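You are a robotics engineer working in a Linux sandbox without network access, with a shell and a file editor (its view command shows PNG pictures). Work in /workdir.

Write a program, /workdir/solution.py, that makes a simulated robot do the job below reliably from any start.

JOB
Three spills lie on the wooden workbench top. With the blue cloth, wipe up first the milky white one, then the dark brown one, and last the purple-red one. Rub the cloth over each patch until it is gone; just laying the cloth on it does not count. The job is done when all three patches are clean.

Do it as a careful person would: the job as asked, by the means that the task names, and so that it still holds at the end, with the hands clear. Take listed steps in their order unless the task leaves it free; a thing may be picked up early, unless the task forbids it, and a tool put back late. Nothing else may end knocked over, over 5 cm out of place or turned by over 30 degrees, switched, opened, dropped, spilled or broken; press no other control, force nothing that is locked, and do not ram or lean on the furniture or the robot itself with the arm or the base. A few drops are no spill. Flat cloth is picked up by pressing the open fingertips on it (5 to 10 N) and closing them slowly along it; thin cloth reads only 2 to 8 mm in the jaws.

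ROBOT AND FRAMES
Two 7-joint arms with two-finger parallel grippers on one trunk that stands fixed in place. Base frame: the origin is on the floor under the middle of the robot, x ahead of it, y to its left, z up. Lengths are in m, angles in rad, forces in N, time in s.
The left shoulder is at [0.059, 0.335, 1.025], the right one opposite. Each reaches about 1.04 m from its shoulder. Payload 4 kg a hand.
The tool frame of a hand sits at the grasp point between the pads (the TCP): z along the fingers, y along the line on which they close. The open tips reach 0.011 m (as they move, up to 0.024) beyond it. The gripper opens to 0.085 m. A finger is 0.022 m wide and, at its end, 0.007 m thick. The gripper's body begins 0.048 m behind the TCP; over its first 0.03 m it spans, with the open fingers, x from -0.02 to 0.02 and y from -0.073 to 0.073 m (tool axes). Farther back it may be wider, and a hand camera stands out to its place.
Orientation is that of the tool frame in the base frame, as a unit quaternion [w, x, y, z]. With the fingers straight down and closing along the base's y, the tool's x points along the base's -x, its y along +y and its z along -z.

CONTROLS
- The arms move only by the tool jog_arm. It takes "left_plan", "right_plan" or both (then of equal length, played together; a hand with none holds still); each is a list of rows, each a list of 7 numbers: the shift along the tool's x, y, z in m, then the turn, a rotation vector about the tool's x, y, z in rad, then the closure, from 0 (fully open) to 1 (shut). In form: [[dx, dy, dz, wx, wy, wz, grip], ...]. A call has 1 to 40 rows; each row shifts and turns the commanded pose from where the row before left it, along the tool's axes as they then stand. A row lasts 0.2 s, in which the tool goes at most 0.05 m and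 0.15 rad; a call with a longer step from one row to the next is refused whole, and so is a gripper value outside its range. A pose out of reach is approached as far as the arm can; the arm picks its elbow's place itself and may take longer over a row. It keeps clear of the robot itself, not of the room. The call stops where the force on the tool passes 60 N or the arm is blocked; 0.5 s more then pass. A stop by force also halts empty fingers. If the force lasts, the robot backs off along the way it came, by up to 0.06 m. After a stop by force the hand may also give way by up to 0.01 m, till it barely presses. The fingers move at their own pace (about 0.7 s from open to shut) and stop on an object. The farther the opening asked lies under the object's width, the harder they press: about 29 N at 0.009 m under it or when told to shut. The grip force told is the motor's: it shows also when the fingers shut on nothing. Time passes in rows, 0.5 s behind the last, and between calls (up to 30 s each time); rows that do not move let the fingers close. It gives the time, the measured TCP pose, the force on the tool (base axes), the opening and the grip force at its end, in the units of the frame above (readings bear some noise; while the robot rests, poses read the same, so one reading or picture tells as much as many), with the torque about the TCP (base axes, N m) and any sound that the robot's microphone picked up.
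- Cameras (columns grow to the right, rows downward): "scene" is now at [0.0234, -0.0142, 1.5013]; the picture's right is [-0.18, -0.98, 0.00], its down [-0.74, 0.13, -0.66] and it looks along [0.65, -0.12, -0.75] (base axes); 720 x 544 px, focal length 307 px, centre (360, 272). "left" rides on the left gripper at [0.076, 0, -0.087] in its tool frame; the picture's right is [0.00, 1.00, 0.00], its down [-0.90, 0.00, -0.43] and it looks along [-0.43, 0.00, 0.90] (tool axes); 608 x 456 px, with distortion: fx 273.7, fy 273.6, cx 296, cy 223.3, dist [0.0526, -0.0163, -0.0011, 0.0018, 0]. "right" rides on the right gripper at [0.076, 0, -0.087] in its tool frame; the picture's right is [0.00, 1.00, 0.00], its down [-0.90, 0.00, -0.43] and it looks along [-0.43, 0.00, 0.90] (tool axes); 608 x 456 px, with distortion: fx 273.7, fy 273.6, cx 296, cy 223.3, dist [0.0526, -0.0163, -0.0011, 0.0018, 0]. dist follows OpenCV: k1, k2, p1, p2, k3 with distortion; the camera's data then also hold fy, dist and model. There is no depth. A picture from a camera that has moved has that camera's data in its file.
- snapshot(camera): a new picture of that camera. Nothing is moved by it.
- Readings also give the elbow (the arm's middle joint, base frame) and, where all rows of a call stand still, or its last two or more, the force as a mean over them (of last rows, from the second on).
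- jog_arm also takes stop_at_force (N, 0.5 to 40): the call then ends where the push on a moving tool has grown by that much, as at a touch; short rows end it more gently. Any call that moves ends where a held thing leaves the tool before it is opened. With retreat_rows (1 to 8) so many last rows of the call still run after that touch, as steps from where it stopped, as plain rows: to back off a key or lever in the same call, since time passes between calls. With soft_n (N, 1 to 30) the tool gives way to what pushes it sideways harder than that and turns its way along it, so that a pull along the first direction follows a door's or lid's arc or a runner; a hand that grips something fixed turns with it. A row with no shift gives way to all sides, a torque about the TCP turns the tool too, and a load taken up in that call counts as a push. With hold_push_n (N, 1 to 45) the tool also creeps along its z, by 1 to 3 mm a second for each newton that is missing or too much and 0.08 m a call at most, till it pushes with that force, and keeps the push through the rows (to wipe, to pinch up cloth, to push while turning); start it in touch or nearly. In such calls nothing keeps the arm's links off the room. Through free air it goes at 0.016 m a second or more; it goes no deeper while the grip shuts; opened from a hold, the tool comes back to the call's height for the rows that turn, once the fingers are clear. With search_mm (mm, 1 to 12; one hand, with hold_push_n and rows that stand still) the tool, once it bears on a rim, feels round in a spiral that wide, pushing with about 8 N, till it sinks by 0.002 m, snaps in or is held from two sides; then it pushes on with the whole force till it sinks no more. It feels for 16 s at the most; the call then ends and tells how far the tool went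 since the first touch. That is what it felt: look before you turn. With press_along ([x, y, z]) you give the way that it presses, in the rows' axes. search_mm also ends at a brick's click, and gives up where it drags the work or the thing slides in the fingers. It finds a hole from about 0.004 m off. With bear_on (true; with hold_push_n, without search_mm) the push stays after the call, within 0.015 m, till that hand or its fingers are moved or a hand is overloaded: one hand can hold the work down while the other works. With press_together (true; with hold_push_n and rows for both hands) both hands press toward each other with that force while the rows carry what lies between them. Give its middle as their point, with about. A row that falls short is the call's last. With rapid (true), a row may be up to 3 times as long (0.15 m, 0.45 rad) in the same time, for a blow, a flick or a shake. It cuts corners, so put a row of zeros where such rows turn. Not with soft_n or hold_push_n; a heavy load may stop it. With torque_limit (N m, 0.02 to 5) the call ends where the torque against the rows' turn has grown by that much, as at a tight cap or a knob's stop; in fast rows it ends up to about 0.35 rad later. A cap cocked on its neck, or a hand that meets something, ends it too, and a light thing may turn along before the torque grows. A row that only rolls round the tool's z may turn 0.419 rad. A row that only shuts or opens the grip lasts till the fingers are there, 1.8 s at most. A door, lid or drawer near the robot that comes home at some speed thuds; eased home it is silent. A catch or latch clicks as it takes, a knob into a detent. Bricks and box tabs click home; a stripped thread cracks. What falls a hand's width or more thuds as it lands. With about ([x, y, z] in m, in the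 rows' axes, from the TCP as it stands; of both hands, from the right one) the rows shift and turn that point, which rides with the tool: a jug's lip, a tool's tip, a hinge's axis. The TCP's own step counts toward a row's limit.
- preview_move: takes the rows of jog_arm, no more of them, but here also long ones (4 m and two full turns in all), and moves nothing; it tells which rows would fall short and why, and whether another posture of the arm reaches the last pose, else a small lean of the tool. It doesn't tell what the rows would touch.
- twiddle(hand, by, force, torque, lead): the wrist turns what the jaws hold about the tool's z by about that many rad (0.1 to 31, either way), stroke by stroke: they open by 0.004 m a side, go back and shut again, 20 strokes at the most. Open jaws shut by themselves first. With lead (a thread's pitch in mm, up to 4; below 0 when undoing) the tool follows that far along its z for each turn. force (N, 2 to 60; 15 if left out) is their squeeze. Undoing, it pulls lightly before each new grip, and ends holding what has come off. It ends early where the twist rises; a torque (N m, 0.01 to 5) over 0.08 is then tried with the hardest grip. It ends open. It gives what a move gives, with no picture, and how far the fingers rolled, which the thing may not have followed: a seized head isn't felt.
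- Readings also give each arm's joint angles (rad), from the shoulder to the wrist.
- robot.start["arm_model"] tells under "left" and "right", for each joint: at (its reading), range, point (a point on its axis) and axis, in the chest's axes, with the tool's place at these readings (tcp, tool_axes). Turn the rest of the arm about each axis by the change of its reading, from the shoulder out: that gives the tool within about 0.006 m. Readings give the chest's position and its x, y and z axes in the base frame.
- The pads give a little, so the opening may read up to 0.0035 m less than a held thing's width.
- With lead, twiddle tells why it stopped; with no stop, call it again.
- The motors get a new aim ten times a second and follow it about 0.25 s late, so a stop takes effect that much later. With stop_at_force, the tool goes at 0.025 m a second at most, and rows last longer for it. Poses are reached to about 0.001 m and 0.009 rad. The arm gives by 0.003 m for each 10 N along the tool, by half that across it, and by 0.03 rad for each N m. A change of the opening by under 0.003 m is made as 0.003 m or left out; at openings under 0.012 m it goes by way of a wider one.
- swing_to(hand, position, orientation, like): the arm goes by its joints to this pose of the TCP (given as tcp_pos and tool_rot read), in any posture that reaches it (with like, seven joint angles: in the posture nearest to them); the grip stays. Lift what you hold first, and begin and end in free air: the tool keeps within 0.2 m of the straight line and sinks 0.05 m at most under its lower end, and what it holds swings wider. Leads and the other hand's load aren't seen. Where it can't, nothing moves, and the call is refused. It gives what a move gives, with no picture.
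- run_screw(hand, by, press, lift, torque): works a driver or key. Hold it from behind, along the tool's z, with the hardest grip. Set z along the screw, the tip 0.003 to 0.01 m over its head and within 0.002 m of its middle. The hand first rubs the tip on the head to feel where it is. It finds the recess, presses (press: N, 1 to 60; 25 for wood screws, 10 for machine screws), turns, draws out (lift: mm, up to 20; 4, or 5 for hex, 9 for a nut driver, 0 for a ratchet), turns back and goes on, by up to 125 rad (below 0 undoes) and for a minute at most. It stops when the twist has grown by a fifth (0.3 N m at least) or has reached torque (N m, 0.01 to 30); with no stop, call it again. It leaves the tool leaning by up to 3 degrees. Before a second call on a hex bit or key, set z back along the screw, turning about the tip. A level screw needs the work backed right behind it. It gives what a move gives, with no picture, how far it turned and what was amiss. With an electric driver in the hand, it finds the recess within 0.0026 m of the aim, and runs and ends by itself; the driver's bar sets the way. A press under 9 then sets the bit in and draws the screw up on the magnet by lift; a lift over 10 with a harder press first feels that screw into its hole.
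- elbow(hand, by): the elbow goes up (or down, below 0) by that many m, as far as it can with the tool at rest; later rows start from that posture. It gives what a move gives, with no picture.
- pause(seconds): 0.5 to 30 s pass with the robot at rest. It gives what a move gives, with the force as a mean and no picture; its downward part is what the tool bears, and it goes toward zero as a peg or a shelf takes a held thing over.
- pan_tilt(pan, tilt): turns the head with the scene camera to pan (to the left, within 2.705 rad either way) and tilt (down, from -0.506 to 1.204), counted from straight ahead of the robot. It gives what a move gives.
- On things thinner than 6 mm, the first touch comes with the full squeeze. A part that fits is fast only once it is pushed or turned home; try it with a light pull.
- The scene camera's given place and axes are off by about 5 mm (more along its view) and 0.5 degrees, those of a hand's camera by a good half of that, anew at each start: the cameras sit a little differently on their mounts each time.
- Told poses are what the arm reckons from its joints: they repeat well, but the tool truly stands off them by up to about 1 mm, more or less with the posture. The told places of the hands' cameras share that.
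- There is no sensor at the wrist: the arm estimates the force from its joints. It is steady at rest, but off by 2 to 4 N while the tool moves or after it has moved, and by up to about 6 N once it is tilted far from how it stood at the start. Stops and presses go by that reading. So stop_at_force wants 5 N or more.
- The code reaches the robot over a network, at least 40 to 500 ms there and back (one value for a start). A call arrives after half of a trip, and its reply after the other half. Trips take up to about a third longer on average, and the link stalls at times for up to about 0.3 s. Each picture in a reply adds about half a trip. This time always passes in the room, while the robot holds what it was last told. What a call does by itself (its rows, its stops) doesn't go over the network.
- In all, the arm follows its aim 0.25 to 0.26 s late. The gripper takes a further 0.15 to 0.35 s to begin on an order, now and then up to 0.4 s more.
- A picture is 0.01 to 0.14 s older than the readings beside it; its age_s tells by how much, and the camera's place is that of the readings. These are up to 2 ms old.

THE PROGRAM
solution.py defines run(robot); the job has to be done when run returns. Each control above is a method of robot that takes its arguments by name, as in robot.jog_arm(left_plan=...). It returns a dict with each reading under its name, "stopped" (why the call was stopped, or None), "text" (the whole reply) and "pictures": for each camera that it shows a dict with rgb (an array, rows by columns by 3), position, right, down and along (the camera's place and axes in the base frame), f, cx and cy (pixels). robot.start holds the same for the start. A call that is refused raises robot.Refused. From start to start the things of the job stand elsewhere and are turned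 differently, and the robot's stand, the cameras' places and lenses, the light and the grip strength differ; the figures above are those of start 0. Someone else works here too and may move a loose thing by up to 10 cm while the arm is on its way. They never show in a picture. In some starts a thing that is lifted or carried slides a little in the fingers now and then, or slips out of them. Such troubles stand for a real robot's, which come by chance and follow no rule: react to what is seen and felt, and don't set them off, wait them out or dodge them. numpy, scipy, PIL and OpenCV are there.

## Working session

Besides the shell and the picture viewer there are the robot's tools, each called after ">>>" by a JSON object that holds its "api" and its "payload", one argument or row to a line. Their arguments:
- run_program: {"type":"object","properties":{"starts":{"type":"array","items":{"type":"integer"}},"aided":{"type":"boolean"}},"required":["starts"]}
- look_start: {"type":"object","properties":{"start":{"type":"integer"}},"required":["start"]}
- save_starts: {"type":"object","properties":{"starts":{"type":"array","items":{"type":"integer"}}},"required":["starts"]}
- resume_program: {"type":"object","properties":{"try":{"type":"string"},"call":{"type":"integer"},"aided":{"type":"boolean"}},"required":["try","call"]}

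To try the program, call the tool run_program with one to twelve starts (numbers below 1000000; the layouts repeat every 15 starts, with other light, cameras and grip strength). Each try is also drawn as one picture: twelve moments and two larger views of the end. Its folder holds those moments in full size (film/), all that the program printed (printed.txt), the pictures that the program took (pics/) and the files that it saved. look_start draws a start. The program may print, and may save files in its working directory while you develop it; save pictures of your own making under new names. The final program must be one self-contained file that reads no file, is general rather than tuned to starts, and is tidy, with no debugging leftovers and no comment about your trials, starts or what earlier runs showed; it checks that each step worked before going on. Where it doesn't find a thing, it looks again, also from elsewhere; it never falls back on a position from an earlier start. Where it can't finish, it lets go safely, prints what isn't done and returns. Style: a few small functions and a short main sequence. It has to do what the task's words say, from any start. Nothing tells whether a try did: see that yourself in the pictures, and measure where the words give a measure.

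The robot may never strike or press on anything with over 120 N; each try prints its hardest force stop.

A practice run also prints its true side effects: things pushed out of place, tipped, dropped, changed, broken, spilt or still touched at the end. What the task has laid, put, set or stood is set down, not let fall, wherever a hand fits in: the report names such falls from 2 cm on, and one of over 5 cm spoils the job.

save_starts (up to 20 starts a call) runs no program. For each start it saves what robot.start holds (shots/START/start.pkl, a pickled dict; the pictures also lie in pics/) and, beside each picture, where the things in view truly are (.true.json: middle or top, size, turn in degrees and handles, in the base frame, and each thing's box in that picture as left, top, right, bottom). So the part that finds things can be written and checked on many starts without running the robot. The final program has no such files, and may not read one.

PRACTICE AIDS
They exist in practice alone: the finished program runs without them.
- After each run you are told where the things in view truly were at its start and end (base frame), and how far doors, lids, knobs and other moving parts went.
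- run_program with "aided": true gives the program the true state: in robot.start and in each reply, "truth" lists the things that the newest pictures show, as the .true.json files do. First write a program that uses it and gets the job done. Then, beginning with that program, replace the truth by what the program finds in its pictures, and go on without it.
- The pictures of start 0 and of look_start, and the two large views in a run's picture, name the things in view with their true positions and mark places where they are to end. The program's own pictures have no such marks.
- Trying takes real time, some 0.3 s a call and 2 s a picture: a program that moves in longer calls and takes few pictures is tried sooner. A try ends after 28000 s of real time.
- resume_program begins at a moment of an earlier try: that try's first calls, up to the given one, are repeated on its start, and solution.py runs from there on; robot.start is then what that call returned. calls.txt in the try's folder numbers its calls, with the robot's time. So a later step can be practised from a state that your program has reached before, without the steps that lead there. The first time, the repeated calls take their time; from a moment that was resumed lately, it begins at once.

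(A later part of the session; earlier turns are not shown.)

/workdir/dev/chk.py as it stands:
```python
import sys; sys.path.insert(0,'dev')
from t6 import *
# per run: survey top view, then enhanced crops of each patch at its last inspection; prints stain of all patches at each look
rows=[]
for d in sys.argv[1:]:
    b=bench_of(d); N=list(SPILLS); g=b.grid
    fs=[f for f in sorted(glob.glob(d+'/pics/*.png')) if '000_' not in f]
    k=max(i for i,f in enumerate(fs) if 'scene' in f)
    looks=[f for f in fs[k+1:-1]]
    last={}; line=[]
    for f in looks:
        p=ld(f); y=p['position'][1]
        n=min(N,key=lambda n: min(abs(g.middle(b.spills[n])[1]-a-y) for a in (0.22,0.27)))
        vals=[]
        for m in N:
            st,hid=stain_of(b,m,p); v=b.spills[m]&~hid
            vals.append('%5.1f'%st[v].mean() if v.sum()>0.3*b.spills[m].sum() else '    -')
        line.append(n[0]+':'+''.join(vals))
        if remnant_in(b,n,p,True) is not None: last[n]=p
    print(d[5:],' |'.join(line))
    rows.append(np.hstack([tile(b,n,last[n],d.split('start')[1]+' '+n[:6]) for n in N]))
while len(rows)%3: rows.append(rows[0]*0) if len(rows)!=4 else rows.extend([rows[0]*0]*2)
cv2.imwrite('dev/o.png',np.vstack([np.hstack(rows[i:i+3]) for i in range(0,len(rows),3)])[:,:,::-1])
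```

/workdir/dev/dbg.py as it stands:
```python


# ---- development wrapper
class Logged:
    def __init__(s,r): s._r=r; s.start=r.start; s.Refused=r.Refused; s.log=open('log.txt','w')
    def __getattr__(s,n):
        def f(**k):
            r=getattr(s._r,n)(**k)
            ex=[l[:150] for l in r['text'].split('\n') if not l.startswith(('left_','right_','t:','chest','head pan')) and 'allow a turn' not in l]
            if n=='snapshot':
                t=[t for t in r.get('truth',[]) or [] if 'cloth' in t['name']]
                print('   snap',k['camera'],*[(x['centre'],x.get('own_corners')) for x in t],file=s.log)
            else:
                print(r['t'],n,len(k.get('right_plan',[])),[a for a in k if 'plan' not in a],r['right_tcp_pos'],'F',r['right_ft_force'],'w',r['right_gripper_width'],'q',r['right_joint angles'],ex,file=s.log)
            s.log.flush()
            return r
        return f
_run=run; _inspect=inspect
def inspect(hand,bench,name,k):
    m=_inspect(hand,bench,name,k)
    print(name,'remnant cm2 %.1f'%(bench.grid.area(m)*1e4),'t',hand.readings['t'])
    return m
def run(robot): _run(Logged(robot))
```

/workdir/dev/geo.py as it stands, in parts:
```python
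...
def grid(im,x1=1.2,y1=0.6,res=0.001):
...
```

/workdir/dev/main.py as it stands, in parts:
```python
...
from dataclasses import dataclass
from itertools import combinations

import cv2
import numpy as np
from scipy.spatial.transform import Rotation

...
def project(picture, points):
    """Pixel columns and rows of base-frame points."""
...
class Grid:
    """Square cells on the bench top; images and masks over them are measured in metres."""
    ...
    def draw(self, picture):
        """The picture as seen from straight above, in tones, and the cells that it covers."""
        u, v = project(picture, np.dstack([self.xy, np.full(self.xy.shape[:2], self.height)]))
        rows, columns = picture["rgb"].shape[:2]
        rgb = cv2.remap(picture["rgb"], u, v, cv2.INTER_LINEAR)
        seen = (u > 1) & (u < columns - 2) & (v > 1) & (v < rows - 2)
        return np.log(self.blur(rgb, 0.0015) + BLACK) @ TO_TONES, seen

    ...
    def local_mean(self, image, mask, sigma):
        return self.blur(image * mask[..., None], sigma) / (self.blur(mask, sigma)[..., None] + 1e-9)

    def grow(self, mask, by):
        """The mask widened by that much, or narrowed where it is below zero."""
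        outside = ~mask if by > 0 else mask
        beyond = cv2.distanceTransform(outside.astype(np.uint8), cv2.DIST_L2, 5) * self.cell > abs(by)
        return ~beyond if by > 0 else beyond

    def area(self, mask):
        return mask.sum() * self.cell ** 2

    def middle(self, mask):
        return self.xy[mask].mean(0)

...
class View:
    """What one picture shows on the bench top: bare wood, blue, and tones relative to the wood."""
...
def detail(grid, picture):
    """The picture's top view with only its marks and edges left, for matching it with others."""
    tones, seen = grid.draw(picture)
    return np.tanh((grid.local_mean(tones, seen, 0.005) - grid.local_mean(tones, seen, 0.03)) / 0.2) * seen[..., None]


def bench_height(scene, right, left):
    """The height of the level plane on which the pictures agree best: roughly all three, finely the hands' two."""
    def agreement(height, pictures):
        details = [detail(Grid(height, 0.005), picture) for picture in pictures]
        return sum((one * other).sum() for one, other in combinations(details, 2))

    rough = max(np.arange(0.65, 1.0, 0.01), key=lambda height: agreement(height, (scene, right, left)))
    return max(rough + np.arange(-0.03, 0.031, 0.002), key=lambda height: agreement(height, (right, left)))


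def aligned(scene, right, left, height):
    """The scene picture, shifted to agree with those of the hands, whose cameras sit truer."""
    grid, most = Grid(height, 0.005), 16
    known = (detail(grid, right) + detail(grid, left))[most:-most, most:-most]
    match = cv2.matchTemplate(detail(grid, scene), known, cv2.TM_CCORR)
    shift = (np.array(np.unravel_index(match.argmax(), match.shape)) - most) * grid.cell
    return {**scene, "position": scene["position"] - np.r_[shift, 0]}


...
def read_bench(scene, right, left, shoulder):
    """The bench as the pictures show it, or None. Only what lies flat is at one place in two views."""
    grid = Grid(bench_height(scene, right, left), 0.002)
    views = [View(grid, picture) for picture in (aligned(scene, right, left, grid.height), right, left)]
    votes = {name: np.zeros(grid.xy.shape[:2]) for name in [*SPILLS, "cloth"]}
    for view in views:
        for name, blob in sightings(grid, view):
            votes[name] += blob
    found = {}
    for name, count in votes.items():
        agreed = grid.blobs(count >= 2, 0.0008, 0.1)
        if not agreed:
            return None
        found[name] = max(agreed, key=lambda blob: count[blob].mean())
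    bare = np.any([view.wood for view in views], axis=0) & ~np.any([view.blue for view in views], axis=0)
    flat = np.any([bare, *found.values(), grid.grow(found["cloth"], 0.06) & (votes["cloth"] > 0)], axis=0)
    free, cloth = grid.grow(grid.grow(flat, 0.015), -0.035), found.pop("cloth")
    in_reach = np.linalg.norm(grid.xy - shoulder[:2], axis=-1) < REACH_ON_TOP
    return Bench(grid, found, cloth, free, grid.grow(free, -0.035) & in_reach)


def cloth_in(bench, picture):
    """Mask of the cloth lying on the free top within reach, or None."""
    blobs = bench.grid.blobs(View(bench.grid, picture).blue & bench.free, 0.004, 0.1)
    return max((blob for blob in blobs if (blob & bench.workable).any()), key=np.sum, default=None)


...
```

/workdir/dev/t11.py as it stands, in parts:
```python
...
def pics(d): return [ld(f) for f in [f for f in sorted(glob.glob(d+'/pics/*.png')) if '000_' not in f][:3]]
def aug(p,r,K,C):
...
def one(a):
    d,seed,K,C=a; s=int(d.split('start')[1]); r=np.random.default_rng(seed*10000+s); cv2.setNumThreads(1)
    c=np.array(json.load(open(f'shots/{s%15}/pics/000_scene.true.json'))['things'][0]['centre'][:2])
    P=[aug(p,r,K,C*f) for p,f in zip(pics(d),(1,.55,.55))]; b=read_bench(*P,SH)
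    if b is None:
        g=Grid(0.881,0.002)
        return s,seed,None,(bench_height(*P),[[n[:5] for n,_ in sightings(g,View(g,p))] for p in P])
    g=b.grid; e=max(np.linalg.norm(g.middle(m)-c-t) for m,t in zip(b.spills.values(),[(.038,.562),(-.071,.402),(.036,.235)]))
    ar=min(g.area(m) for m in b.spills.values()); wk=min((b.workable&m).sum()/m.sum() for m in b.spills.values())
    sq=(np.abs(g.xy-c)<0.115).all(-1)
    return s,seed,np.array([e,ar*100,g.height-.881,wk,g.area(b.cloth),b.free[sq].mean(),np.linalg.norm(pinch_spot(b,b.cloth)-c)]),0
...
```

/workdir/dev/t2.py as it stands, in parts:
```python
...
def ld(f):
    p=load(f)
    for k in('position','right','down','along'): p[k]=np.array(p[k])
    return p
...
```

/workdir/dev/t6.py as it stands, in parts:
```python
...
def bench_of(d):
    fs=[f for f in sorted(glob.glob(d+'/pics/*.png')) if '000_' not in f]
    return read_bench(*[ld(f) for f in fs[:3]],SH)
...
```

```bash
cd /workdir && cat > dev/t13.py <<'EOF'
import sys; sys.path.insert(0,'dev')
from t11 import *
H=np.arange(0.65,1.0,0.01)
V=[(0.005,0.03,(.2,.2,.2)),(0.004,0.012,(.1,.1,.1)),(0.005,0.015,(.2,.1,.04)),(0.005,0.03,(.4,.15,.05)),(0.004,0.012,(.1,.05,.02)),(0.005,0.02,(.1,.06,.03))]
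def det(grid,tones,seen,v):
    return np.tanh((grid.local_mean(tones, seen, v[0]) - grid.local_mean(tones, seen, v[1])) / np.array(v[2],'f4')) * seen[..., None]
def curves(a):
    d,seed,K,C=a; s=int(d.split('start')[1]); r=np.random.default_rng(seed*10000+s); cv2.setNumThreads(1)
    P=[aug(p,r,K,C*f) for p,f in zip(pics(d),(1,.55,.55))]
    out=[]
    for h in H:
        g=Grid(h,0.005); T=[g.draw(p) for p in P[1:]]
        out.append([(det(g,*T[0],v)*det(g,*T[1],v)).sum() for v in V])
    return d,seed,np.array(out)
if __name__=='__main__':
    with Pool(2) as pool: R=pool.map(curves,[(s,k,1,1) for s in S for k in range(8)])
    near=np.abs(H-.881)<0.025; far=np.abs(H-.881)>0.04
    from scipy.ndimage import median_filter
    for i,v in enumerate(V):
        m=np.array([c[far,i].max()/c[near,i].max() for _,_,c in R])
        hp=[c[:,i]-median_filter(c[:,i],7,mode='nearest') for _,_,c in R]
        m2=np.array([c[far].max()/c[near].max() for c in hp])
        print(v,np.percentile(m,[50,90,97,100]),(m>1).sum(),'hp',np.percentile(m2,[50,90,97,100]),(m2>1).sum())
EOF
time python dev/t13.py
```

```text
(0.005, 0.03, (0.2, 0.2, 0.2)) [0.577 0.721 0.797 1.317] 2 hp [0.115 0.224 0.392 0.685] 0
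(0.004, 0.012, (0.1, 0.1, 0.1)) [ 0.555  0.968  2.402 18.388] 15 hp [0.242 0.554 0.746 1.535] 4
(0.005, 0.015, (0.2, 0.1, 0.04)) [0.511 0.773 1.5   6.18 ] 11 hp [0.193 0.437 0.508 0.762] 0
(0.005, 0.03, (0.4, 0.15, 0.05)) [0.508 0.661 0.739 0.997] 0 hp [0.143 0.289 0.4   0.652] 0
(0.004, 0.012, (0.1, 0.05, 0.02)) [ 0.548  0.88   2.126 17.443] 12 hp [0.233 0.53  0.784 1.706] 1
(0.005, 0.02, (0.1, 0.06, 0.03)) [0.544 0.717 0.82  1.698] 2 hp [0.164 0.37  0.502 0.584] 0
real	1m26.308s
user	2m48.406s
sys	0m1.206s
```

```bash
cd /workdir && python - <<'EOF'
s=open('dev/main.py').read()
old=s[s.index("def bench_height("):s.index("def aligned(")]
new='''def bench_height(right, left):
    """The height of the level plane on which the hands' pictures come most sharply into agreement."""
    def agreement(height):
        grid = Grid(height, 0.005)
        return (detail(grid, right) * detail(grid, left)).sum()

    heights = np.arange(0.65, 1.0, 0.01)
    scores = np.array([agreement(height) for height in heights])
    rough = heights[(scores - median_filter(scores, 7, mode="nearest")).argmax()]
    return max(rough + np.arange(-0.008, 0.009, 0.002), key=agreement)


'''
s=s.replace(old,new).replace("Grid(bench_height(scene, right, left), 0.002)","Grid(bench_height(right, left), 0.002)")
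s=s.replace("from itertools import combinations\n","").replace("from scipy.spatial","from scipy.ndimage import median_filter\nfrom scipy.spatial")
open('dev/main.py','w').write(s)
t=open('dev/t11.py').read().replace("bench_height(*P)","bench_height(*P[1:])")
open('dev/t11.py','w').write(t)
EOF
time python dev/t11.py 0 0 1; time python dev/t11.py 1 1 14
```

```text
20 20 err area dh workable clotharea free spot
[[ 0.001  0.444 -0.005  1.     0.052  1.     0.002]
 [ 0.001  0.45  -0.005  1.     0.053  1.     0.002]
 [ 0.005  0.47   0.001  1.     0.056  1.     0.004]
 [ 0.014  0.482  0.007  1.     0.058  1.     0.01 ]
 [ 0.015  0.484  0.007  1.     0.058  1.     0.021]]
280 280 err area dh workable clotharea free spot
[[ 0.001  0.392 -0.015  0.922  0.048  1.     0.   ]
 [ 0.003  0.44  -0.009  0.976  0.051  1.     0.002]
 [ 0.008  0.468  0.001  1.     0.055  1.     0.007]
 [ 0.019  0.49   0.009  1.     0.059  1.     0.016]
 [ 0.037  0.5    0.019  1.     0.061  1.     0.027]]
real	0m8.695s
user	0m15.410s
sys	0m0.580s

real	1m59.857s
user	3m47.967s
sys	0m7.887s
```

```bash
cd /workdir && awk 'length>120' dev/main.py; cat dev/main.py dev/dbg.py > solution.py && python -c "import solution"
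```

```text
(no output)
```

>>> {"api": "run_program", "payload": {
  "starts": [1005,3003,4508,9],
  "aided": true
}}

```text
start 1005: the program ran to its end; ended at 243 s after 88 calls; force stops 0; side effects: none; picture: runs/014_start1005/film.png
truly, at the start (base frame, m): microfibre cloth middle [0.792, -0.372, 0.883], its own corners [[0.669, -0.246, 0.883], [0.665, -0.485, 0.883], [0.906, -0.492, 0.883], [0.911, -0.253, 0.883]], 100% lying open
truly, at the end (base frame, m): microfibre cloth middle [0.787, -0.379, 0.899], its own corners [[0.763, -0.358, 0.884], [0.794, -0.38, 0.883], [0.842, -0.408, 0.883], [0.815, -0.297, 0.884]], 24% lying open; sanding block middle [0.828, -0.59, 0.895], turned -20.0 degrees; vice screw bar middle [0.558, 0.67, 0.926], turned to -0.0 degrees (shut 0.0, open 200.0); vice jaw middle [0.633, 0.67, 0.95], slid to -0.0 (shut 0.0, open 0.08); sponge middle [1.0, -0.48, 0.896]; kitchen scale tare button middle [1.002, -0.225, 0.899], slid to -0.0 (shut 0.0, open 0.002); right workbench drawer middle [0.858, -0.272, 0.741], slid to 0.0 (shut 0.0, open 0.385); measuring jug middle [1.128, -0.39, 0.952], turned -60.0 degrees
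truly, parts that move: vice screw bar turns from 0 (shut) to 200 (open) degrees: -0 at the start, -0 to -0 on the way, -0 at the end; vice jaw slides from 0 (shut) to 80 (open) mm: -0 at the start, -0 to -0 on the way, -0 at the end; kitchen scale tare button slides from 0 (shut) to 2 (open) mm: -0 at the start, -0 to -0 on the way, -0 at the end; right workbench drawer slides from 0 (shut) to 385 (open) mm: 0 at the start, 0 to 0 on the way, 0 at the end; bucket handle turns from 93 (shut) to -93 (open) degrees: 93 at the start, 93 to 93 on the way, 93 at the end; bottom tool chest drawer slides from 0 (shut) to 215 (open) mm: 0 at the start, 0 to 0 on the way, 0 at the end; third tool chest drawer slides from 0 (shut) to 215 (open) mm: 0 at the start, 0 to 0 on the way, 0 at the end; second tool chest drawer slides from 0 (shut) to 215 (open) mm: 0 at the start, 0 to 0 on the way, 0 at the end
milky white remnant cm2 0.0 t 55.5
milky white remnant cm2 0.0 t 87.2
The milky white spill is gone.
dark brown remnant cm2 1.7 t 109.6
dark brown remnant cm2 0.0 t 143.4
dark brown remnant cm2 0.0 t 173.9
The dark brown spill is gone.
purple-red remnant cm2 0.0 t 197.5
purple-red remnant cm2 0.0 t 230.8
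The purple-red spill is gone.

start 3003: the program ran to its end; ended at 240 s after 84 calls; force stops 0; side effects: none; picture: runs/014_start3003/film.png
truly, at the start (base frame, m): microfibre cloth middle [0.692, -0.422, 0.883], its own corners [[0.569, -0.296, 0.883], [0.565, -0.535, 0.883], [0.806, -0.542, 0.883], [0.811, -0.303, 0.883]], 100% lying open
truly, at the end (base frame, m): microfibre cloth middle [0.685, -0.442, 0.902], its own corners [[0.614, -0.392, 0.883], [0.641, -0.401, 0.883], [0.73, -0.448, 0.883], [0.723, -0.428, 0.883]], 23% lying open; vice jaw middle [0.533, 0.62, 0.95], slid to -0.0 (shut 0.0, open 0.08); vice screw bar middle [0.458, 0.62, 0.926], turned to -0.0 degrees (shut 0.0, open 200.0); sanding block middle [0.728, -0.64, 0.895], turned -20.0 degrees; kitchen scale tare button middle [0.902, -0.345, 0.899], slid to -0.0 (shut 0.0, open 0.002); sponge middle [0.9, -0.6, 0.896]; right workbench drawer middle [0.758, -0.322, 0.741], slid to 0.0 (shut 0.0, open 0.385)
truly, parts that move: vice jaw slides from 0 (shut) to 80 (open) mm: -0 at the start, -0 to -0 on the way, -0 at the end; vice screw bar turns from 0 (shut) to 200 (open) degrees: -0 at the start, -0 to -0 on the way, -0 at the end; right workbench drawer slides from 0 (shut) to 385 (open) mm: 0 at the start, 0 to 0 on the way, 0 at the end; kitchen scale tare button slides from 0 (shut) to 2 (open) mm: -0 at the start, -0 to -0 on the way, -0 at the end; bucket handle turns from 93 (shut) to -93 (open) degrees: 93 at the start, 93 to 93 on the way, 93 at the end; small spray bottle trigger turns from 0 (shut) to 20 (open) degrees: -0 at the start, -0 to -0 on the way, -0 at the end; bottom tool chest drawer slides from 0 (shut) to 215 (open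) mm: 0 at the start, 0 to 0 on the way, 0 at the end; third tool chest drawer slides from 0 (shut) to 215 (open) mm: 0 at the start, 0 to 0 on the way, 0 at the end
milky white remnant cm2 0.0 t 52.6
milky white remnant cm2 0.0 t 85.2
The milky white spill is gone.
dark brown remnant cm2 3.6 t 109.9
dark brown remnant cm2 0.0 t 143.0
dark brown remnant cm2 0.0 t 175.6
The dark brown spill is gone.
purple-red remnant cm2 0.0 t 197.8
purple-red remnant cm2 0.0 t 228.6
The purple-red spill is gone.

start 4508: the program ran to its end; ended at 247 s after 85 calls; force stops 0; side effects: none; picture: runs/014_start4508/film.png
truly, at the start (base frame, m): microfibre cloth middle [0.742, -0.422, 0.883], its own corners [[0.619, -0.296, 0.883], [0.615, -0.535, 0.883], [0.856, -0.542, 0.883], [0.861, -0.303, 0.883]], 100% lying open
truly, at the end (base frame, m): microfibre cloth middle [0.739, -0.409, 0.901], its own corners [[0.695, -0.399, 0.882], [0.7, -0.398, 0.884], [0.81, -0.421, 0.883], [0.762, -0.385, 0.882]], 23% lying open; vice screw bar middle [0.508, 0.62, 0.926], turned to -0.0 degrees (shut 0.0, open 200.0); vice jaw middle [0.583, 0.62, 0.95], slid to -0.0 (shut 0.0, open 0.08); sanding block middle [0.778, -0.64, 0.895], turned -20.0 degrees; sponge middle [0.95, -0.505, 0.896]; kitchen scale tare button middle [0.952, -0.25, 0.899], slid to -0.0 (shut 0.0, open 0.002); right workbench drawer middle [0.808, -0.322, 0.741], slid to 0.0 (shut 0.0, open 0.385); measuring jug middle [1.078, -0.415, 0.952], turned -60.0 degrees
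truly, parts that move: vice screw bar turns from 0 (shut) to 200 (open) degrees: -0 at the start, -0 to -0 on the way, -0 at the end; vice jaw slides from 0 (shut) to 80 (open) mm: -0 at the start, -0 to -0 on the way, -0 at the end; kitchen scale tare button slides from 0 (shut) to 2 (open) mm: -0 at the start, -0 to -0 on the way, -0 at the end; right workbench drawer slides from 0 (shut) to 385 (open) mm: 0 at the start, 0 to 0 on the way, 0 at the end; bucket handle turns from 93 (shut) to -93 (open) degrees: 93 at the start, 93 to 93 on the way, 93 at the end; bottom tool chest drawer slides from 0 (shut) to 215 (open) mm: 0 at the start, 0 to 0 on the way, 0 at the end; third tool chest drawer slides from 0 (shut) to 215 (open) mm: 0 at the start, 0 to 0 on the way, 0 at the end; second tool chest drawer slides from 0 (shut) to 215 (open) mm: 0 at the start, 0 to 0 on the way, 0 at the end
milky white remnant cm2 0.0 t 53.6
milky white remnant cm2 0.0 t 87.7
The milky white spill is gone.
dark brown remnant cm2 8.6 t 111.4
dark brown remnant cm2 0.0 t 143.2
dark brown remnant cm2 0.0 t 174.9
The dark brown spill is gone.
purple-red remnant cm2 0.0 t 199.6
purple-red remnant cm2 0.0 t 233.4
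The purple-red spill is gone.

start 9: the program ran to its end; ended at 235 s after 85 calls; force stops 0; side effects: none; picture: runs/014_start9/film.png
truly, at the start (base frame, m): microfibre cloth middle [0.792, -0.422, 0.883], its own corners [[0.669, -0.296, 0.883], [0.665, -0.535, 0.883], [0.906, -0.542, 0.883], [0.911, -0.303, 0.883]], 100% lying open
truly, at the end (base frame, m): microfibre cloth middle [0.793, -0.399, 0.9], its own corners [[0.722, -0.369, 0.883], [0.737, -0.36, 0.884], [0.852, -0.392, 0.882], [0.821, -0.353, 0.883]], 23% lying open; vice screw bar middle [0.558, 0.62, 0.926], turned to -0.0 degrees (shut 0.0, open 200.0); sanding block middle [0.828, -0.64, 0.895], turned -20.0 degrees; vice jaw middle [0.633, 0.62, 0.95], slid to -0.0 (shut 0.0, open 0.08); sponge middle [1.0, -0.508, 0.896]; kitchen scale tare button middle [1.002, -0.253, 0.899], slid to -0.0 (shut 0.0, open 0.002); right workbench drawer middle [0.858, -0.322, 0.741], slid to 0.0 (shut 0.0, open 0.385); measuring jug middle [1.128, -0.418, 0.952], turned -60.0 degrees
truly, parts that move: vice screw bar turns from 0 (shut) to 200 (open) degrees: -0 at the start, -0 to -0 on the way, -0 at the end; vice jaw slides from 0 (shut) to 80 (open) mm: -0 at the start, -0 to -0 on the way, -0 at the end; kitchen scale tare button slides from 0 (shut) to 2 (open) mm: -0 at the start, -0 to -0 on the way, -0 at the end; right workbench drawer slides from 0 (shut) to 385 (open) mm: 0 at the start, 0 to 0 on the way, 0 at the end; small spray bottle trigger turns from 0 (shut) to 20 (open) degrees: -0 at the start, -0 to -0 on the way, -0 at the end; bucket handle turns from 93 (shut) to -93 (open) degrees: 93 at the start, 93 to 93 on the way, 93 at the end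; bottom tool chest drawer slides from 0 (shut) to 215 (open) mm: 0 at the start, 0 to 0 on the way, 0 at the end; third tool chest drawer slides from 0 (shut) to 215 (open) mm: 0 at the start, 0 to 0 on the way, 0 at the end
milky white remnant cm2 0.0 t 49.4
milky white remnant cm2 0.0 t 83.5
The milky white spill is gone.
dark brown remnant cm2 7.9 t 106.3
dark brown remnant cm2 0.0 t 136.8
dark brown remnant cm2 0.0 t 166.7
The dark brown spill is gone.
purple-red remnant cm2 0.0 t 189.8
purple-red remnant cm2 0.0 t 222.4
The purple-red spill is gone.
```

```bash
cd /workdir && python dev/chk.py runs/014_*
```

```text
014_start1005 m:  0.4    - 45.6 |m: -0.6    - 45.2 |d: -1.0  2.7    - |d: -1.0  0.0    - |d: -1.1  0.1    - |p:    -    -  1.1 |p:    -    - -0.5
014_start3003 m:  0.2    - 44.4 |m: -0.6    - 44.9 |d: -0.9  2.5    - |d:    -  0.3    - |d: -1.1 -0.1    - |p:    -    -  1.0 |p:    -    - -0.8
014_start4508 m:  0.2    - 43.3 |m: -0.5    - 43.7 |d:    -  3.2    - |d:    -  0.0    - |d: -0.9 -0.2    - |p:    -    -  1.1 |p:    -    -  0.2
014_start9 m:  0.2    - 45.0 |m: -0.6    - 44.6 |d:    -  3.2    - |d:    -  0.1    - |d:    -  0.0    - |p:    -    -  1.2 |p:    -    - -0.0
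```

View /workdir/dev/o.png

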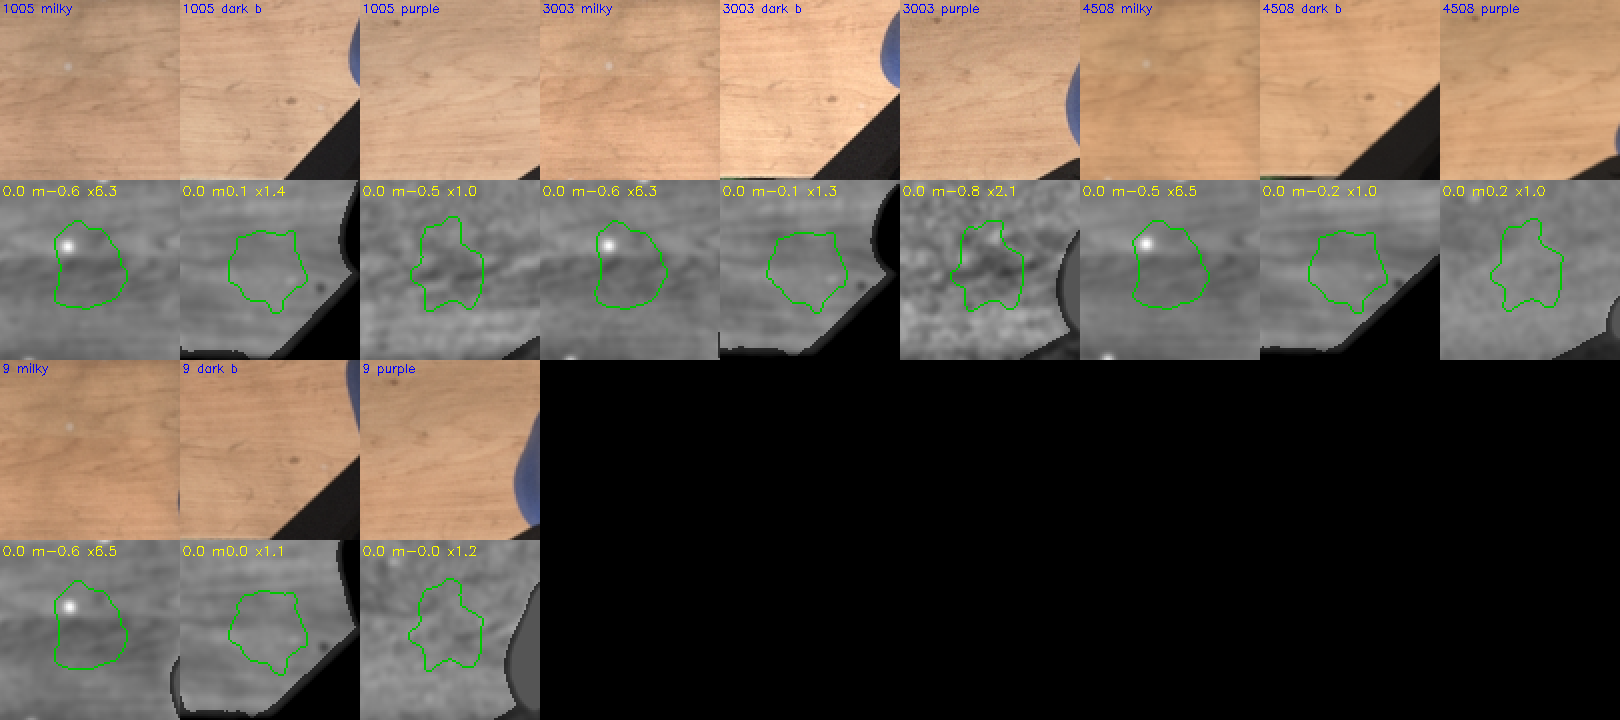

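View /workdir/runs/014_start1005/film.png

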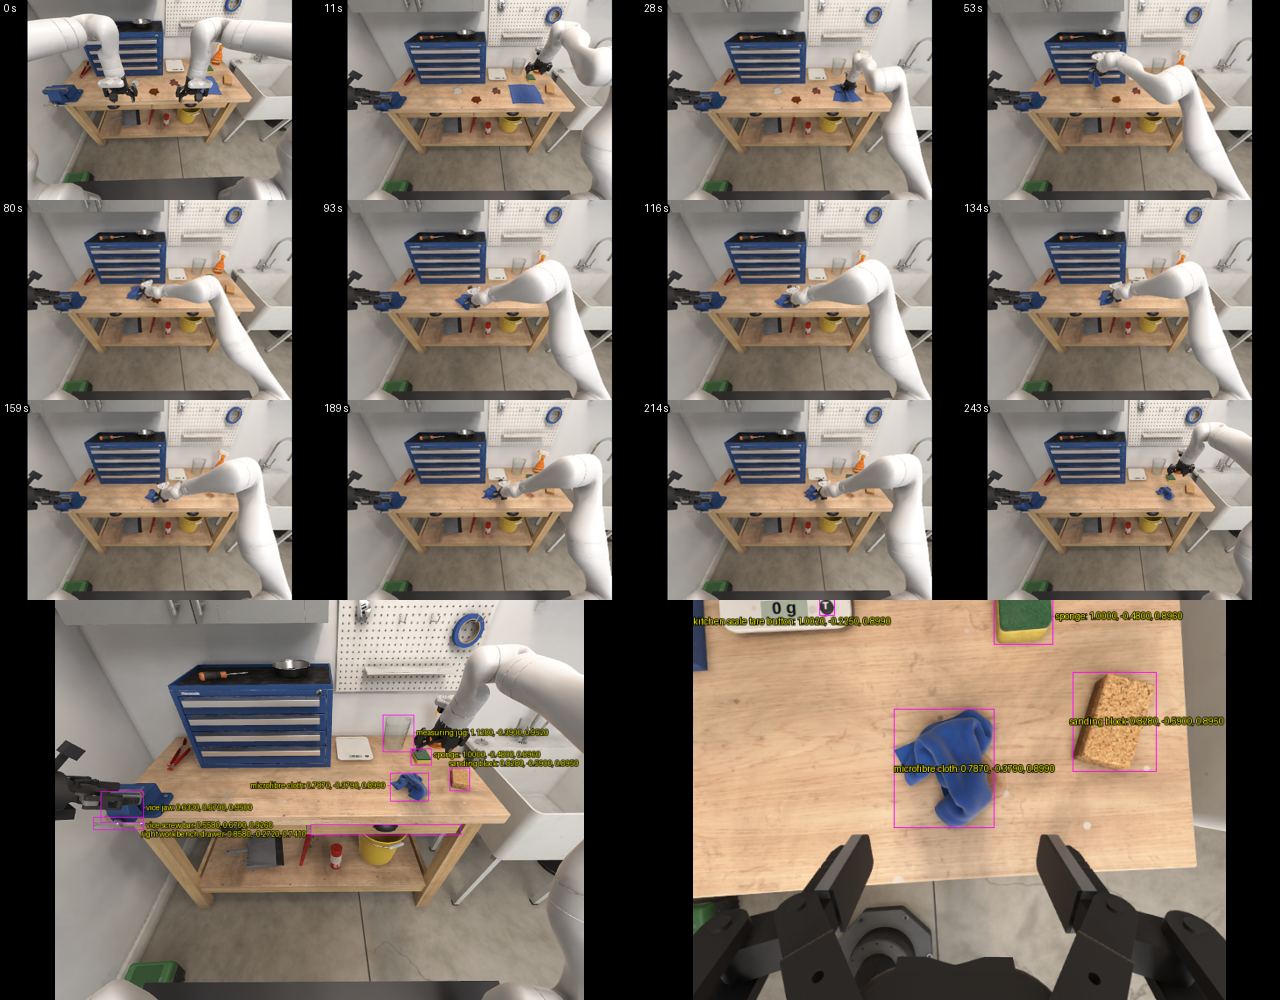

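```bash
cd /workdir && ls runs/014_start1005/film runs/014_start1005/pics; cat dev/sheet.py dev/tile.py; sed -n 1,40p runs/014_start1005/log.txt | cut -c1-210
```

```text
runs/014_start1005/film:
00_0s.png
01_11s.png
02_28s.png
03_53s.png
04_80s.png
05_93s.png
06_116s.png
07_134s.png
08_159s.png
09_189s.png
10_214s.png
11_243s.png

runs/014_start1005/pics:
000_left.json
000_left.png
000_right.json
000_right.png
000_scene.json
000_scene.png
004_scene.json
004_scene.png
005_right.json
005_right.png
006_left.json
006_left.png
008_right.json
008_right.png
009_scene.json
009_scene.png
012_right.json
012_right.png
013_scene.json
013_scene.png
028_right.json
028_right.png
042_right.json
042_right.png
054_right.json
054_right.png
068_right.json
068_right.png
081_right.json
081_right.png
092_right.json
092_right.png
105_right.json
105_right.png
113_right.json
113_right.png
import sys; sys.path.insert(0,'dev')
from geo import *
import glob,os
# sheet.py rundir... : top views of every scene/right picture after the survey
rows=[]
for d in sys.argv[1:]:
    fs=[f for f in sorted(glob.glob(d+'/pics/*.png')) if '000_' not in f and 'left' not in f]
    ims=[]
    for f in fs:
        o=ortho(load(f),x0=0.5,x1=0.98,y0=-0.55,y1=0.35,res=0.0025)[:192,:360].copy()
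        cv2.putText(o,d.split('_')[-1]+' '+os.path.basename(f)[:-4],(3,12),0,.45,(0,255,0),1); ims.append(o)
    while len(ims)%5: ims.append(np.zeros_like(ims[0]))
    rows+=[np.hstack(ims[i:i+5]) for i in range(0,len(ims),5)]
cv2.imwrite('dev/o.png',np.vstack(rows)[:,:,::-1])
import sys,cv2,numpy as np,os
# tile.py out cols scale files...
out,cols,sc=sys.argv[1],int(sys.argv[2]),float(sys.argv[3]); ims=[]
for f in sys.argv[4:]:
    im=cv2.imread(f); im=cv2.resize(im,None,fx=sc,fy=sc,interpolation=cv2.INTER_AREA if sc<1 else cv2.INTER_CUBIC)
    cv2.putText(im,os.path.basename(f),(5,15),0,.5,(0,255,0),1); ims.append(im)
H=max(i.shape[0] for i in ims); W=max(i.shape[1] for i in ims)
R=(len(ims)+cols-1)//cols; o=np.zeros((R*H,cols*W,3),'u1')
for k,i in enumerate(ims): o[k//cols*H:k//cols*H+i.shape[0],k%cols*W:k%cols*W+i.shape[1]]=i
cv2.imwrite(out,o)
5.0 jog_arm 21 [] [0.5802, -0.36, 1.13] F [0.1, 0.8, -1.7] w 0.0852 q [-0.81, 0.243, -0.375, 1.709, -0.897, 0.998, 1.593] []
6.2 pan_tilt 0 ['pan', 'tilt'] [0.5801, -0.3599, 1.1302] F [0.2, 0.7, -1.8] w 0.0852 q [-0.81, 0.241, -0.375, 1.709, -0.895, 0.998, 1.593] []
   snap scene ([0.792, -0.372, 0.883], [[0.669, -0.246, 0.883], [0.665, -0.485, 0.883], [0.906, -0.492, 0.883], [0.911, -0.253, 0.883]])
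   snap right ([0.792, -0.372, 0.883], [[0.669, -0.246, 0.883], [0.665, -0.485, 0.883], [0.906, -0.492, 0.883], [0.911, -0.253, 0.883]])
   snap left ([0.792, -0.372, 0.883], [[0.669, -0.246, 0.883], [0.665, -0.485, 0.883], [0.906, -0.492, 0.883], [0.911, -0.253, 0.883]])
10.0 jog_arm 7 [] [0.7322, -0.3661, 1.1063] F [-1.1, -0.2, 0.4] w 0.0852 q [0.119, 0.571, 0.361, 1.004, -0.253, 1.154, 0.141] []
   snap right ([0.792, -0.372, 0.883], [[0.669, -0.246, 0.883], [0.665, -0.485, 0.883], [0.906, -0.492, 0.883], [0.911, -0.253, 0.883]])
   snap scene ([0.792, -0.372, 0.883], [[0.669, -0.246, 0.883], [0.665, -0.485, 0.883], [0.906, -0.492, 0.883], [0.911, -0.253, 0.883]])
12.5 jog_arm 5 [] [0.7925, -0.375, 0.9263] F [-0.5, 0.3, -1.0] w 0.0852 q [0.04, 0.955, 0.312, 0.77, -0.288, 1.183, 0.134] []
15.2 jog_arm 18 ['stop_at_force'] [0.7933, -0.3745, 0.896] F [-0.3, 1.0, 0.9] w 0.0852 q [0.044, 0.974, 0.302, 0.827, -0.29, 1.108, 0.143] ["stopped in row 11 (right hand): the force on the tool changed by as m
   snap right ([0.792, -0.372, 0.883], [[0.67, -0.247, 0.883], [0.665, -0.485, 0.883], [0.906, -0.492, 0.883], [0.911, -0.253, 0.883]])
   snap scene ([0.792, -0.372, 0.883], [[0.67, -0.247, 0.883], [0.665, -0.485, 0.883], [0.906, -0.492, 0.883], [0.911, -0.253, 0.883]])
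27.5 jog_arm 18 ['hold_push_n', 'press_along'] [0.7946, -0.375, 0.9084] F [-0.4, -0.8, 7.3] w 0.0084 q [0.042, 0.963, 0.302, 0.813, -0.286, 1.122, 0.143] []
30.0 jog_arm 5 [] [0.795, -0.375, 1.0977] F [-0.6, -0.6, -1.3] w 0.0084 q [0.035, 0.752, 0.304, 0.695, -0.26, 1.255, 0.11] []
35.5 jog_arm 20 [] [0.8509, 0.2239, 0.9372] F [1.0, -0.1, -0.8] w 0.008 q [0.651, 1.227, 0.159, 0.55, -0.227, 0.367, 0.086] []
38.3 jog_arm 21 ['stop_at_force'] [0.8518, 0.2238, 0.9081] F [0.4, -0.7, 2.7] w 0.008 q [0.648, 1.257, 0.14, 0.583, -0.227, 0.295, 0.101] ["stopped in row 11 (right hand): the force on the tool changed by as mu
39.1 jog_arm 1 [] [0.8513, 0.2238, 0.9083] F [2.4, 0.5, 2.9] w 0.008 q [0.649, 1.258, 0.147, 0.569, -0.225, 0.318, 0.094] []
47.8 jog_arm 40 ['hold_push_n', 'press_along'] [0.8657, 0.1744, 0.9053] F [-6.1, 1.2, 11.8] w 0.0084 q [0.527, 1.206, -0.04, 0.716, -0.185, 0.208, 0.244] []
49.4 jog_arm 5 ['hold_push_n', 'press_along'] [0.7815, 0.1694, 0.9051] F [9.1, -0.8, 12.0] w 0.008 q [0.611, 1.014, 0.0, 1.182, -0.22, -0.087, 0.213] []
52.0 jog_arm 6 [] [0.78, 0.1738, 1.0897] F [0.3, 0.9, -0.5] w 0.008 q [0.663, 0.822, 0.134, 0.925, -0.218, 0.403, 0.141] []
53.1 jog_arm 2 [] [0.7802, 0.1737, 1.1064] F [-0.1, 1.1, -0.8] w 0.008 q [0.653, 0.813, 0.124, 0.888, -0.22, 0.445, 0.148] []
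55.5 jog_arm 5 [] [0.7938, -0.0303, 1.105] F [0.4, 0.5, -0.9] w 0.008 q [0.449, 0.771, 0.195, 0.719, -0.194, 1.018, 0.089] []
   snap right ([0.798, -0.021, 1.037], [[0.743, -0.003, 0.952], [0.784, -0.02, 0.948], [0.863, -0.019, 0.982], [0.792, 0.006, 0.971]])
59.4 jog_arm 13 [] [0.8519, 0.2219, 0.9352] F [1.1, 1.4, -0.1] w 0.008 q [0.639, 1.23, 0.127, 0.536, -0.185, 0.382, 0.079] []
62.2 jog_arm 20 ['stop_at_force'] [0.8521, 0.2232, 0.909] F [2.3, -0.7, 1.5] w 0.008 q [0.637, 1.257, 0.11, 0.567, -0.187, 0.316, 0.089] ["stopped in row 11 (right hand): the force on the tool changed by as muc
63.0 jog_arm 1 [] [0.8521, 0.2231, 0.9087] F [2.7, -0.5, 2.0] w 0.008 q [0.637, 1.258, 0.11, 0.567, -0.187, 0.316, 0.089] []
71.7 jog_arm 40 ['hold_push_n', 'press_along'] [0.8665, 0.1742, 0.9055] F [-6.0, 0.0, 12.9] w 0.008 q [0.522, 1.21, -0.052, 0.703, -0.154, 0.222, 0.223] []
80.3 jog_arm 40 ['hold_push_n', 'press_along'] [0.8003, 0.1468, 0.9055] F [-4.1, 3.7, 12.7] w 0.0084 q [0.506, 1.025, -0.098, 1.15, 0.093, -0.047, 0.0] []
81.6 jog_arm 3 ['hold_push_n', 'press_along'] [0.8588, 0.1653, 0.9056] F [-4.3, -3.4, 14.1] w 0.008 q [0.489, 1.178, -0.141, 0.787, 0.112, 0.173, 0.031] []
84.2 jog_arm 6 [] [0.8611, 0.1664, 1.0909] F [1.8, 1.6, -0.4] w 0.008 q [0.534, 0.986, -0.061, 0.691, 0.098, 0.34, -0.045] []
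85.2 jog_arm 2 [] [0.8615, 0.1662, 1.1076] F [2.0, 1.0, -1.7] w 0.008 q [0.531, 0.97, -0.066, 0.7, 0.094, 0.318, -0.044] []
87.2 jog_arm 5 [] [0.7938, -0.031, 1.1035] F [1.3, 0.4, -0.4] w 0.008 q [0.36, 0.78, -0.066, 0.705, 0.052, 1.019, -0.012] []
   snap right ([0.798, -0.025, 1.035], [[0.751, -0.033, 0.946], [0.785, -0.032, 0.945], [0.855, -0.024, 0.977], [0.787, 0.003, 0.97]])
90.4 jog_arm 10 [] [0.671, 0.0721, 0.9363] F [1.9, 0.1, 1.3] w 0.008 q [0.665, 0.684, 0.094, 1.576, 0.124, 0.084, -0.22] []
93.1 jog_arm 21 ['stop_at_force'] [0.6721, 0.0721, 0.91] F [1.6, -0.5, 2.5] w 0.008 q [0.672, 0.728, 0.108, 1.602, 0.12, 0.009, -0.223] ["stopped in row 10 (right hand): the force on the tool changed by as much
93.9 jog_arm 1 [] [0.6714, 0.072, 0.9102] F [2.7, 0.1, 2.1] w 0.008 q [0.674, 0.726, 0.108, 1.593, 0.12, 0.026, -0.223] []
102.6 jog_arm 40 ['hold_push_n', 'press_along'] [0.725, 0.0113, 0.9081] F [7.8, -0.4, 11.5] w 0.008 q [0.414, 0.761, -0.07, 1.557, 0.183, 0.0, -0.117] []
105.1 jog_arm 9 ['hold_push_n', 'press_along'] [0.7582, 0.0116, 0.908] F [-5.5, -0.8, 13.2] w 0.008 q [0.337, 0.824, -0.157, 1.412, 0.216, 0.108, -0.084] []
106.7 jog_arm 5 [] [0.7607, 0.0099, 1.0955] F [1.0, -0.8, -0.6] w 0.008 q [0.368, 0.637, -0.162, 1.107, 0.175, 0.609, -0.103] []
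107.8 jog_arm 2 [] [0.7609, 0.0106, 1.1066] F [1.7, -0.4, -0.7] w 0.008 q [0.368, 0.632, -0.164, 1.086, 0.173, 0.63, -0.099] []
```

```bash
cd /workdir && cat > dev/wait.py <<'EOF'
import sys; sys.path.insert(0,'dev')
from t6 import *
# top views of the spill area at the survey and at every look until the brown is done
rows=[]
for d in sys.argv[1:]:
    b=bench_of(d); g=b.grid
    fs=[f for f in sorted(glob.glob(d+'/pics/*.png')) if '000_' not in f]
    k=max(i for i,f in enumerate(fs) if 'scene' in f)
    i,j=((g.middle(b.spills['dark brown'])-g.xy[0,0])/g.cell).astype(int)
    T=[]
    for f in [fs[1]]+fs[k+1:k+6]:
        p=ld(f); u,v=project(p,np.dstack([g.xy,np.full(g.xy.shape[:2],g.height)])); o=cv2.remap(p['rgb'],u,v,cv2.INTER_LINEAR)
        o=o[i-45:i+100,j-130:j+125][::-1,::-1].copy(); cv2.putText(o,d.split('start')[1]+' '+f.split('/')[-1][:3],(2,12),0,.4,(0,0,255)); T.append(o)
    rows.append(np.hstack(T))
cv2.imwrite('dev/o.png',np.vstack(rows)[:,:,::-1])
EOF
python dev/wait.py runs/014_*
```

```text
(no output)
```

View /workdir/dev/o.png

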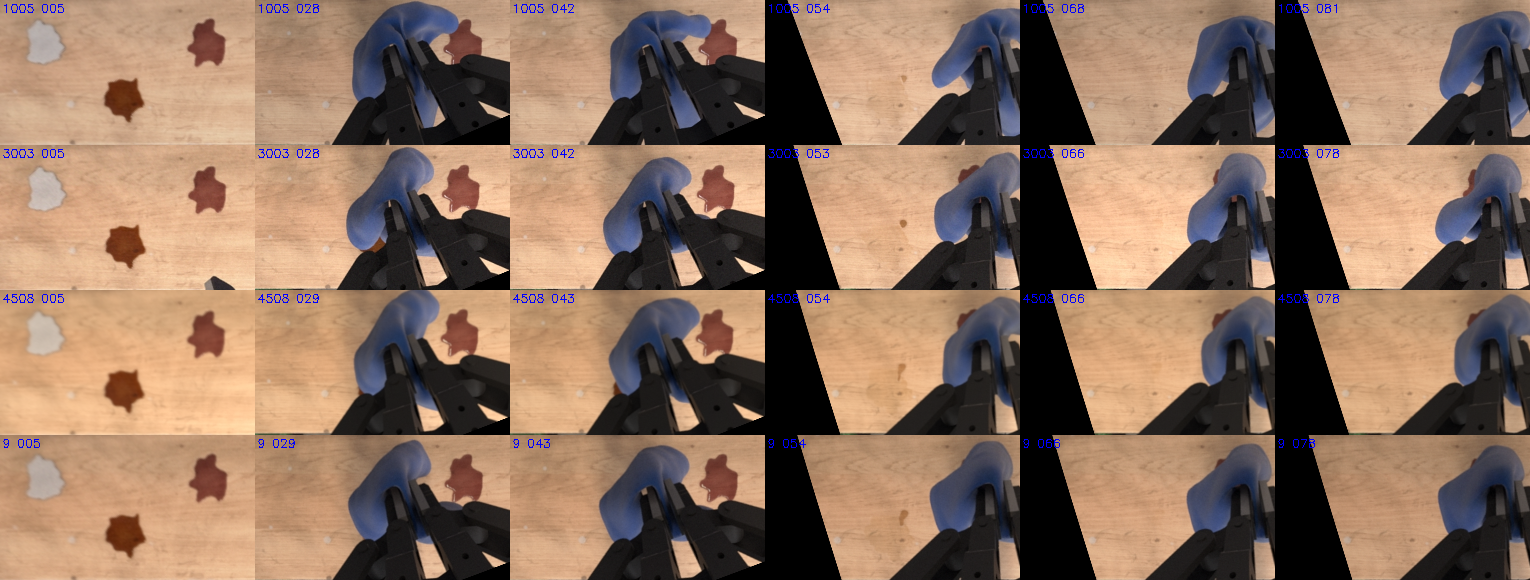

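```bash
cd /workdir && cat > dev/t14.py <<'EOF'
import sys; sys.path.insert(0,'dev')
from t11 import *
for d in sorted(glob.glob('runs/014_*')):
    b=bench_of(d); g=b.grid
    fs=[f for f in sorted(glob.glob(d+'/pics/*.png')) if '000_' not in f]
    print(d,[f.split('/')[-1][:-4] for f in fs[3:8]])
    P=[ld(f) for f in fs[3:7]]; out=[]
    for k in range(12):
        K=0 if k==0 else 1.3
        Q=[aug(p,np.random.default_rng(k*2+('scene' in f)),K,0) for p,f in zip(P,fs[3:7])]
        c=cloth_in(b,Q[0]); h=View(g,Q[1]).blue&g.grow(c,0.02)
        out.append([g.area(c)/g.area(b.cloth),g.area(h)*1e4,g.area(View(g,Q[2]).wood&g.grow(c,-.025))*1e4,g.area(View(g,Q[3]).wood&g.grow(h,-.025))*1e4])
    print(np.min(out,0),np.max(out,0))
EOF
python dev/t14.py
```

```text
runs/014_start1005 ['008_right', '009_scene', '012_right', '013_scene', '028_right']
[  1.1  526.68   0.     0.  ] [  1.115 537.16    8.16    0.   ]
runs/014_start3003 ['008_right', '009_scene', '012_right', '013_scene', '028_right']
[  1.033 570.56    0.      0.   ] [  1.047 590.48    0.      0.   ]
runs/014_start4508 ['008_right', '009_scene', '013_right', '014_scene', '029_right']
[  1.045 525.16    0.      0.   ] [  1.06 549.8    0.     0.  ]
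runs/014_start9 ['008_right', '009_scene', '012_right', '014_scene', '029_right']
[  1.038 565.32    0.      0.   ] [  1.05 588.56   0.     0.  ]
```

```bash
cd /workdir && cat > dev/t15.py <<'EOF'
import sys; sys.path.insert(0,'dev')
from t11 import *
d='runs/014_start1005'
b=bench_of(d); g=b.grid
fs=[f for f in sorted(glob.glob(d+'/pics/*.png')) if '000_' not in f]
P=[ld(f) for f in fs[3:7]]; T=[]
for k in range(12):
    K=0 if k==0 else 1.3
    Q=[aug(p,np.random.default_rng(k*2+('scene' in f)),K,0) for p,f in zip(P,fs[3:7])]
    c=cloth_in(b,Q[0]); v=View(g,Q[2]); m=v.wood&g.grow(c,-.025)
    print(k,g.area(m)*1e4,v.usual)
    if k==0 or m.any():
        p=Q[2];u,w=project(p,np.dstack([g.xy,np.full(g.xy.shape[:2],g.height)])); o=cv2.remap(p['rgb'],u,w,cv2.INTER_LINEAR)
        o[m]=(255,0,0); e=g.grow(c,-.025); o[e&~g.grow(e,-.002)]=(0,255,0)
        T.append(np.hstack([o[50:350,50:350][::-1,::-1],cv2.resize(p['rgb'],(400,300))]))
cv2.imwrite('dev/o.png',np.vstack(T)[:,:,::-1])
EOF
python dev/t15.py
```

```text
0 0.0 [5.399 0.293 0.017]
1 0.0 [5.245 0.322 0.098]
2 0.0 [5.452 0.264 0.116]
3 0.0 [5.36  0.297 0.018]
4 0.0 [ 5.319  0.305 -0.052]
5 8.16 [4.639 0.261 0.066]
6 0.0 [ 5.256  0.353 -0.029]
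7 0.0 [5.452 0.251 0.028]
8 0.0 [ 5.372  0.283 -0.024]
9 0.0 [5.3   0.357 0.006]
10 0.0 [ 5.254  0.271 -0.034]
11 0.0 [ 5.252  0.279 -0.027]
```

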